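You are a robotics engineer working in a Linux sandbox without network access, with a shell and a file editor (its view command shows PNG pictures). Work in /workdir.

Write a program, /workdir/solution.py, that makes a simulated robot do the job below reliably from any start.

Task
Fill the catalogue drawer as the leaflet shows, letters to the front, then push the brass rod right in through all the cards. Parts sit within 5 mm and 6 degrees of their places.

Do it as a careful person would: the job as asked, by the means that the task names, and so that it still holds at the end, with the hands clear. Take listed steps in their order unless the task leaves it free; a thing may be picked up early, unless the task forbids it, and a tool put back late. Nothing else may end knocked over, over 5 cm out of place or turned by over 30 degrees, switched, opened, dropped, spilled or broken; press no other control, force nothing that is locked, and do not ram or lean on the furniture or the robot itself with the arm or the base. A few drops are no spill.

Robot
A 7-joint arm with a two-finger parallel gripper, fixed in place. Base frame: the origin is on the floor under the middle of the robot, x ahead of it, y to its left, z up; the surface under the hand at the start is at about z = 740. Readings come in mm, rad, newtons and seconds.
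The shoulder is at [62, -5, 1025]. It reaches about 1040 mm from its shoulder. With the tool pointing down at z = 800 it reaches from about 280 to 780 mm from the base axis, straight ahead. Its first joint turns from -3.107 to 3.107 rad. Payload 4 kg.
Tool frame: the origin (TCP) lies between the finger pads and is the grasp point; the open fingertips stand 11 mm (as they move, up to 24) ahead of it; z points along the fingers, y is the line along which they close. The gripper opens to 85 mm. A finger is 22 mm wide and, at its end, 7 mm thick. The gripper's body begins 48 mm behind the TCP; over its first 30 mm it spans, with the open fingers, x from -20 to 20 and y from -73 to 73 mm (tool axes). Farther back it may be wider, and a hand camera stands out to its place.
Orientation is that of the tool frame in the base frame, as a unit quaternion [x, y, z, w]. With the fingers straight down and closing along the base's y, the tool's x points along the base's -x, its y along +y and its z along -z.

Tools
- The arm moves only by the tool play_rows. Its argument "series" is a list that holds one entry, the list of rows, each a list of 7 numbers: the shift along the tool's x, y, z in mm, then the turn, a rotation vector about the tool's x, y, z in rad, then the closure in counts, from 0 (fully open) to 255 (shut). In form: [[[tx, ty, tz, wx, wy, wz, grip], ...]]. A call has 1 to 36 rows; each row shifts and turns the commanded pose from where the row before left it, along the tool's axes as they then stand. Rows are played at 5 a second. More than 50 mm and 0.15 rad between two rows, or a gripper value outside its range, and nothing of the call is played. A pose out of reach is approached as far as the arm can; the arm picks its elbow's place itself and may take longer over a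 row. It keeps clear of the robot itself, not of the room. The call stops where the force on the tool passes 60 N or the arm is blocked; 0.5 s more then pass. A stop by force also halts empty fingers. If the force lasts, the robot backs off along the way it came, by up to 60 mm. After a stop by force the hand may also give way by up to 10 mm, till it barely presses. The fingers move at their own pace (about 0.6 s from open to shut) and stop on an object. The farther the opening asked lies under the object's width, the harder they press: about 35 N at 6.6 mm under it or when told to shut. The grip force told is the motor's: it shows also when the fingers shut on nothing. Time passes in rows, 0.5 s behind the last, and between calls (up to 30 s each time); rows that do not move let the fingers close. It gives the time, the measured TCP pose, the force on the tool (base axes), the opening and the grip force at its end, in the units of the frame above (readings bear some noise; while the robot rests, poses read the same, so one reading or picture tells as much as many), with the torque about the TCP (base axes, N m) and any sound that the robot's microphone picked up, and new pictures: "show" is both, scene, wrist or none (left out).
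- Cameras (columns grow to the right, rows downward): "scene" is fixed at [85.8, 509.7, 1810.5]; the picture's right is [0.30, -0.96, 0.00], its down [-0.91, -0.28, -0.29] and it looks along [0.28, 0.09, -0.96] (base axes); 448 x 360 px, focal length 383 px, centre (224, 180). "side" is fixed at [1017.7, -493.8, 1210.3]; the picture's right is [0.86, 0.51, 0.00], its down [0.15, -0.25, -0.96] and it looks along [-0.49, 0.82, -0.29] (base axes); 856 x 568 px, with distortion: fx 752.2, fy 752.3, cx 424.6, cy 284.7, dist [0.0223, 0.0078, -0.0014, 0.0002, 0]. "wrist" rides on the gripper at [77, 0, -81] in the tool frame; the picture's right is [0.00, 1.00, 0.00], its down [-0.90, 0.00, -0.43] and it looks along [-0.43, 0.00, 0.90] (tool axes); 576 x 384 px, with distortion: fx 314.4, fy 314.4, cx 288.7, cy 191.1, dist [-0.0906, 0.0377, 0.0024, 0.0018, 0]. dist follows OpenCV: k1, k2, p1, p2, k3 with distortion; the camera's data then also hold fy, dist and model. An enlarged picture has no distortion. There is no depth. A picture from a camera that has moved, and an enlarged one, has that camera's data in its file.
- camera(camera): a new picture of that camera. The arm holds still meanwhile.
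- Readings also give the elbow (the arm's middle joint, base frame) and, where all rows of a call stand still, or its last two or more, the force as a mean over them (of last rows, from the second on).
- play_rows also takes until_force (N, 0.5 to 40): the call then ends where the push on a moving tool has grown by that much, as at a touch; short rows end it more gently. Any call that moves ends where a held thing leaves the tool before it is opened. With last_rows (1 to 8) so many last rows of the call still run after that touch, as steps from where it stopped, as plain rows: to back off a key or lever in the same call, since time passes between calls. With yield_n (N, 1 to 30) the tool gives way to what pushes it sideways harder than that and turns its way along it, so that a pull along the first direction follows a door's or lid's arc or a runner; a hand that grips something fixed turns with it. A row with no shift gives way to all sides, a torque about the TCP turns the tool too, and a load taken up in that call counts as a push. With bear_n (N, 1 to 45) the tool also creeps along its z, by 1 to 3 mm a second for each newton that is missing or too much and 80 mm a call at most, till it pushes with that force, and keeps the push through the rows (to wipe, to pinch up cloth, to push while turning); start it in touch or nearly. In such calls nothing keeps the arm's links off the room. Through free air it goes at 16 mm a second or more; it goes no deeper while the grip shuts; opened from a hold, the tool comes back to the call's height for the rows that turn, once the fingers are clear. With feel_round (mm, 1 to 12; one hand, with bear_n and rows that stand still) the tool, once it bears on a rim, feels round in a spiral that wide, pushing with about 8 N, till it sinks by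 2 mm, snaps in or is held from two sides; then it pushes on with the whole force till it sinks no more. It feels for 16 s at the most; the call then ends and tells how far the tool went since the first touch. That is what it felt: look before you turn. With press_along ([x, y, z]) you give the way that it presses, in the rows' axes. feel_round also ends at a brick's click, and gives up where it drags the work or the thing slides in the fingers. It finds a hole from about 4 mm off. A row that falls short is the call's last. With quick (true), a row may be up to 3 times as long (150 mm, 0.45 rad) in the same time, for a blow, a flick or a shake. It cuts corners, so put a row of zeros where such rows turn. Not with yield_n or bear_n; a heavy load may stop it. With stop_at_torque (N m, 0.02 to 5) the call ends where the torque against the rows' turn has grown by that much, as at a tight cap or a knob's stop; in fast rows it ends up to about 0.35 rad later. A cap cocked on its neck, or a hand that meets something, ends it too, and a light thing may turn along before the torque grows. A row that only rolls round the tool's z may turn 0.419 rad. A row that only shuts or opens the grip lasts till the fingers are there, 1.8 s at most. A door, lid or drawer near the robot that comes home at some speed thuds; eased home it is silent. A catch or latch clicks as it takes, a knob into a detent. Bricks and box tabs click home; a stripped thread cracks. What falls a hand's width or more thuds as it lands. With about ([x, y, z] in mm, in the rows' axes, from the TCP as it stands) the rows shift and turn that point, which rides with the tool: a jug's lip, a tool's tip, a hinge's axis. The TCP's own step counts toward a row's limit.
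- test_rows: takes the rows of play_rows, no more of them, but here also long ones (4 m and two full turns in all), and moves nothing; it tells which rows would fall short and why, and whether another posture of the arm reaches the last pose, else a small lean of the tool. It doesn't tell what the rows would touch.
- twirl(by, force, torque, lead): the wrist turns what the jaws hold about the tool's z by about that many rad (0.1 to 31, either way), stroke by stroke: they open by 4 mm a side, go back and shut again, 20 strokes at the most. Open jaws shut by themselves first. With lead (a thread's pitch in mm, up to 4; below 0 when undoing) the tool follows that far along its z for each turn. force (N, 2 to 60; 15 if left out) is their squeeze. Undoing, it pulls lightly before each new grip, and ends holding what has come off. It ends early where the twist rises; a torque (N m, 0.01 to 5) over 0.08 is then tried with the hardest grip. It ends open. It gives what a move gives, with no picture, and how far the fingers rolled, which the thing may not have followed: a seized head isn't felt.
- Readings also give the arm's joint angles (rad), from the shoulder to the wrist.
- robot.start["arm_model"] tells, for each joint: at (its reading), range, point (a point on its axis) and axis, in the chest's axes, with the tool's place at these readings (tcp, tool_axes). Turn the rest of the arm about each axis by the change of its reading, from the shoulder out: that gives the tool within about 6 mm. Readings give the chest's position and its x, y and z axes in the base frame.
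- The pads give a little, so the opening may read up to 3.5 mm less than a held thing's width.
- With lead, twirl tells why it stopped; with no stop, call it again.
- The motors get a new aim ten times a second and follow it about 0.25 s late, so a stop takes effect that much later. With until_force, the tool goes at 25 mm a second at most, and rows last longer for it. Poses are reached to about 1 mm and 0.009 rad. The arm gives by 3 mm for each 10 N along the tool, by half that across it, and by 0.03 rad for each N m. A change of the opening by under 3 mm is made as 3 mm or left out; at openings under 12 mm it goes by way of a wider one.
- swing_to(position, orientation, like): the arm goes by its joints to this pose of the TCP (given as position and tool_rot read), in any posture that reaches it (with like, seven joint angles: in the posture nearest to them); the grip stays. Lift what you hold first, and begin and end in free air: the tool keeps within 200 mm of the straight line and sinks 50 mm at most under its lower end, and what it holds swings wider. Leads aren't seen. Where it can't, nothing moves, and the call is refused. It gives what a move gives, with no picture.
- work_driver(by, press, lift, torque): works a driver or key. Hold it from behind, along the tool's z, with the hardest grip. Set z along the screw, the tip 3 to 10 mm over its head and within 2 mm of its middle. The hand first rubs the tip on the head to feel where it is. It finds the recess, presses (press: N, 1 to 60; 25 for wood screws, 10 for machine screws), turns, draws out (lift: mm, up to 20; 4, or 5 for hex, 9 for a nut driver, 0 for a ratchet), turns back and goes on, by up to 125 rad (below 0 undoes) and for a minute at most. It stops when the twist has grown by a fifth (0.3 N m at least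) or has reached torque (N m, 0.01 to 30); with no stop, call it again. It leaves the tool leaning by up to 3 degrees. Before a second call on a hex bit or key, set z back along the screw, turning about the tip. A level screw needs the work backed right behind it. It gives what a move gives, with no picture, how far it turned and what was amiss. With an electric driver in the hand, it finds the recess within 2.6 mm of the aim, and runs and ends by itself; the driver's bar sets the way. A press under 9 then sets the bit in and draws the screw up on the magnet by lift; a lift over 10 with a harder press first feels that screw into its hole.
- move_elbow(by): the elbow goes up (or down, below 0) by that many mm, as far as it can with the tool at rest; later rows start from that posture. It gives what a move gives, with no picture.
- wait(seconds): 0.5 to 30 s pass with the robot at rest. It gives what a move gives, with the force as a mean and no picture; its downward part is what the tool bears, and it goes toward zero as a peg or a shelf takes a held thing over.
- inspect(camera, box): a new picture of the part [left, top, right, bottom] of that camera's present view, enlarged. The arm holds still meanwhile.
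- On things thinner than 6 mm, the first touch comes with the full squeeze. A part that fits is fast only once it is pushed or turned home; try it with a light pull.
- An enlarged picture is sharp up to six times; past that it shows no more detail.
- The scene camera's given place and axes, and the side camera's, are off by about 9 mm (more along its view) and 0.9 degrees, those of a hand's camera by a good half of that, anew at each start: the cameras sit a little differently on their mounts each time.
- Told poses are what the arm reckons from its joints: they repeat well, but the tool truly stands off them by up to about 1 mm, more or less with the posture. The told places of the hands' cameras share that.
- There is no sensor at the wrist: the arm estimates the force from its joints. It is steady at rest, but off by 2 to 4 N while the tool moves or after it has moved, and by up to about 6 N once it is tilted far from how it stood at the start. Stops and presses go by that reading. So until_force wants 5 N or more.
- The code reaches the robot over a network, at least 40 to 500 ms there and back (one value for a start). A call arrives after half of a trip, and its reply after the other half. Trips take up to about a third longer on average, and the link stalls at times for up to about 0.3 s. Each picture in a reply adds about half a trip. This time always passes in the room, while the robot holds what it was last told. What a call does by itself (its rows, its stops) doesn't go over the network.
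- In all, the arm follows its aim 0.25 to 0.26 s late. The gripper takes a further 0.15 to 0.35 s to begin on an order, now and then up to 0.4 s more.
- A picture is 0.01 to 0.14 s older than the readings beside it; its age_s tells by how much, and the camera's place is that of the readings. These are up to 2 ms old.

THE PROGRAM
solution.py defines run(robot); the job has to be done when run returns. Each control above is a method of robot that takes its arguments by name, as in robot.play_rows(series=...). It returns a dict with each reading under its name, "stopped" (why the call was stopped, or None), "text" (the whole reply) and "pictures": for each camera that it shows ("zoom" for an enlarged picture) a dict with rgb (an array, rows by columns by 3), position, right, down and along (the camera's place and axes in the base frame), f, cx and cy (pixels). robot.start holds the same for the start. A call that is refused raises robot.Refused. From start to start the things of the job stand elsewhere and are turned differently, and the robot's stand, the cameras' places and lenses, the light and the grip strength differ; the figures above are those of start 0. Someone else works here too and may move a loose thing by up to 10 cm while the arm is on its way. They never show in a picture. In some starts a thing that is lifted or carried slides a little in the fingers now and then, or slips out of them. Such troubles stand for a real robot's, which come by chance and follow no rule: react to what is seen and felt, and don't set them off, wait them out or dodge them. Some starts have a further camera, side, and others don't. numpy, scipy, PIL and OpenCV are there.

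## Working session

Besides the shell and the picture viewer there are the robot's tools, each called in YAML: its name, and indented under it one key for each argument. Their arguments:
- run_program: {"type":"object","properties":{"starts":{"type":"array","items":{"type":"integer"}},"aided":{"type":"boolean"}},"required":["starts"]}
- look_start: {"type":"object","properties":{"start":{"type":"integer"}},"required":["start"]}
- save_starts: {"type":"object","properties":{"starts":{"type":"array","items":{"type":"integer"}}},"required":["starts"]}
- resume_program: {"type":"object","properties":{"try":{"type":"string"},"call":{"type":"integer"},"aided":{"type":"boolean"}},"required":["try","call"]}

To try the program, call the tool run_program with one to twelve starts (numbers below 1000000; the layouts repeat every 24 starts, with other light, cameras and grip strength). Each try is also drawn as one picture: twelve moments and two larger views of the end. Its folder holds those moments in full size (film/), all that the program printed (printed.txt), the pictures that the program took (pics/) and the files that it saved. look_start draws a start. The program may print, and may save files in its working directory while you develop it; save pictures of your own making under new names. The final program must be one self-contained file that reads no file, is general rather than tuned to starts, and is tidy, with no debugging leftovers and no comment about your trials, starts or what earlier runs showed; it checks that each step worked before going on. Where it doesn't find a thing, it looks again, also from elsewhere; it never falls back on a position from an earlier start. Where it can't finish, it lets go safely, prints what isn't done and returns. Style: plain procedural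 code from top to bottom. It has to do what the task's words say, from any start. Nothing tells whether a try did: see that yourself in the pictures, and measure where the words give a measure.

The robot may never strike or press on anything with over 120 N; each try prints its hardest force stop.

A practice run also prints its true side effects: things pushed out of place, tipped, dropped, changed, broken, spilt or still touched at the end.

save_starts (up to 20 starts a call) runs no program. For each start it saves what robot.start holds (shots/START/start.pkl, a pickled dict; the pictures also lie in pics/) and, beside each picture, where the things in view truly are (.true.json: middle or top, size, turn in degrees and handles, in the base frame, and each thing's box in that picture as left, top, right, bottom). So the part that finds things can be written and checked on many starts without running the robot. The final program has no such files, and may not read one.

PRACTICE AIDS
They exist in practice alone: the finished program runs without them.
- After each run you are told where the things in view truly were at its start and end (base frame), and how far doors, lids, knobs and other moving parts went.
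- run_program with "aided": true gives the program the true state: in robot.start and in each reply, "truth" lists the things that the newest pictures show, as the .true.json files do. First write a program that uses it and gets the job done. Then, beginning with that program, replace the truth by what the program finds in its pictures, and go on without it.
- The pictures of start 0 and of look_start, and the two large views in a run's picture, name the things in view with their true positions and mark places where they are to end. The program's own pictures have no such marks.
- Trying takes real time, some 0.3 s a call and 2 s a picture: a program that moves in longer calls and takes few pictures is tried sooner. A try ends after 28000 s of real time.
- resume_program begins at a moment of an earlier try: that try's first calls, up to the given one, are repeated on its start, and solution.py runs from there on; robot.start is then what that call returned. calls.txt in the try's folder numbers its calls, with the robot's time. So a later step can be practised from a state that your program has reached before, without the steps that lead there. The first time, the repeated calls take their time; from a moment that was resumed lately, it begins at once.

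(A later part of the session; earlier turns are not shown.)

View /workdir/pics/m143.png

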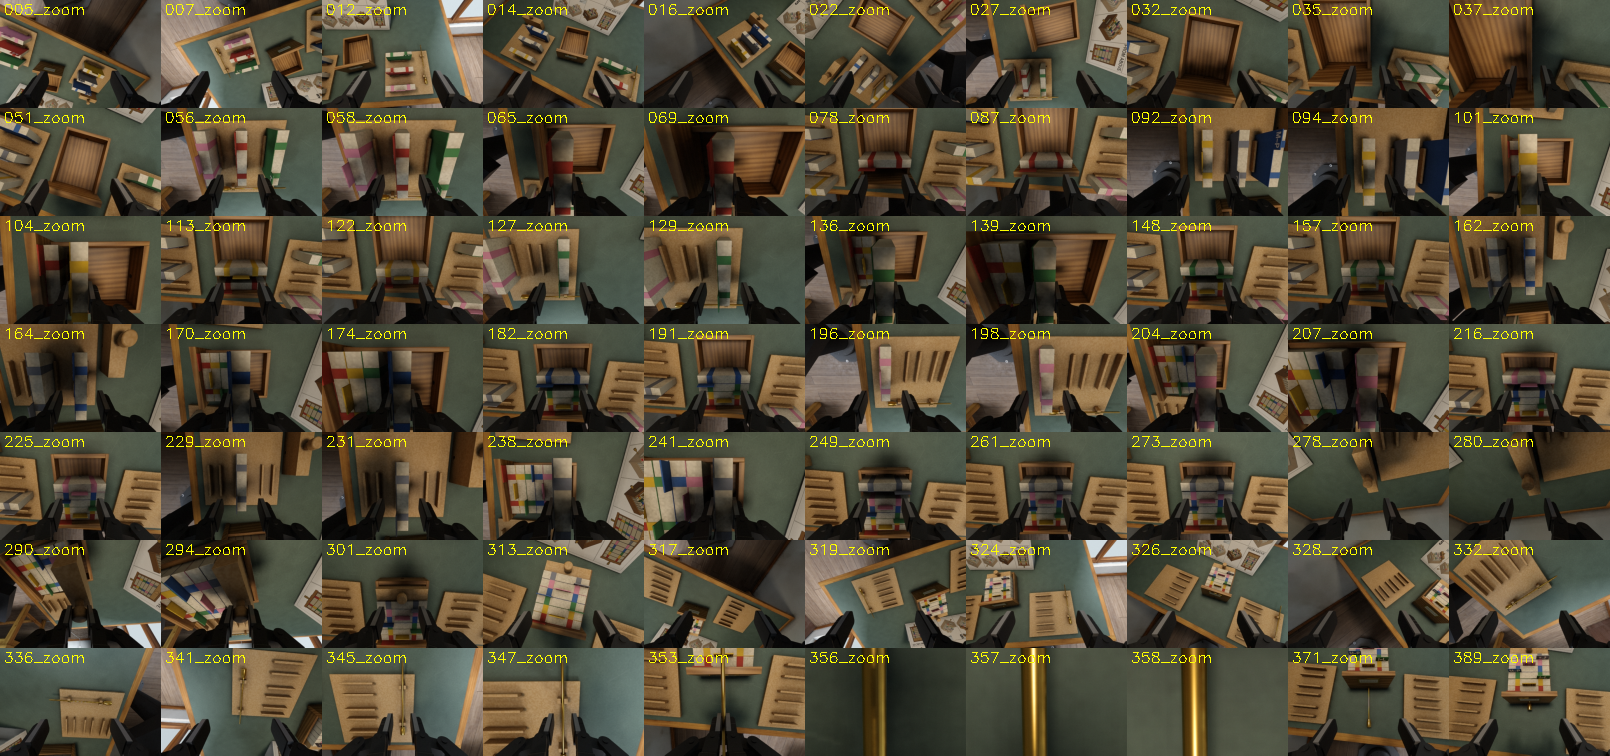

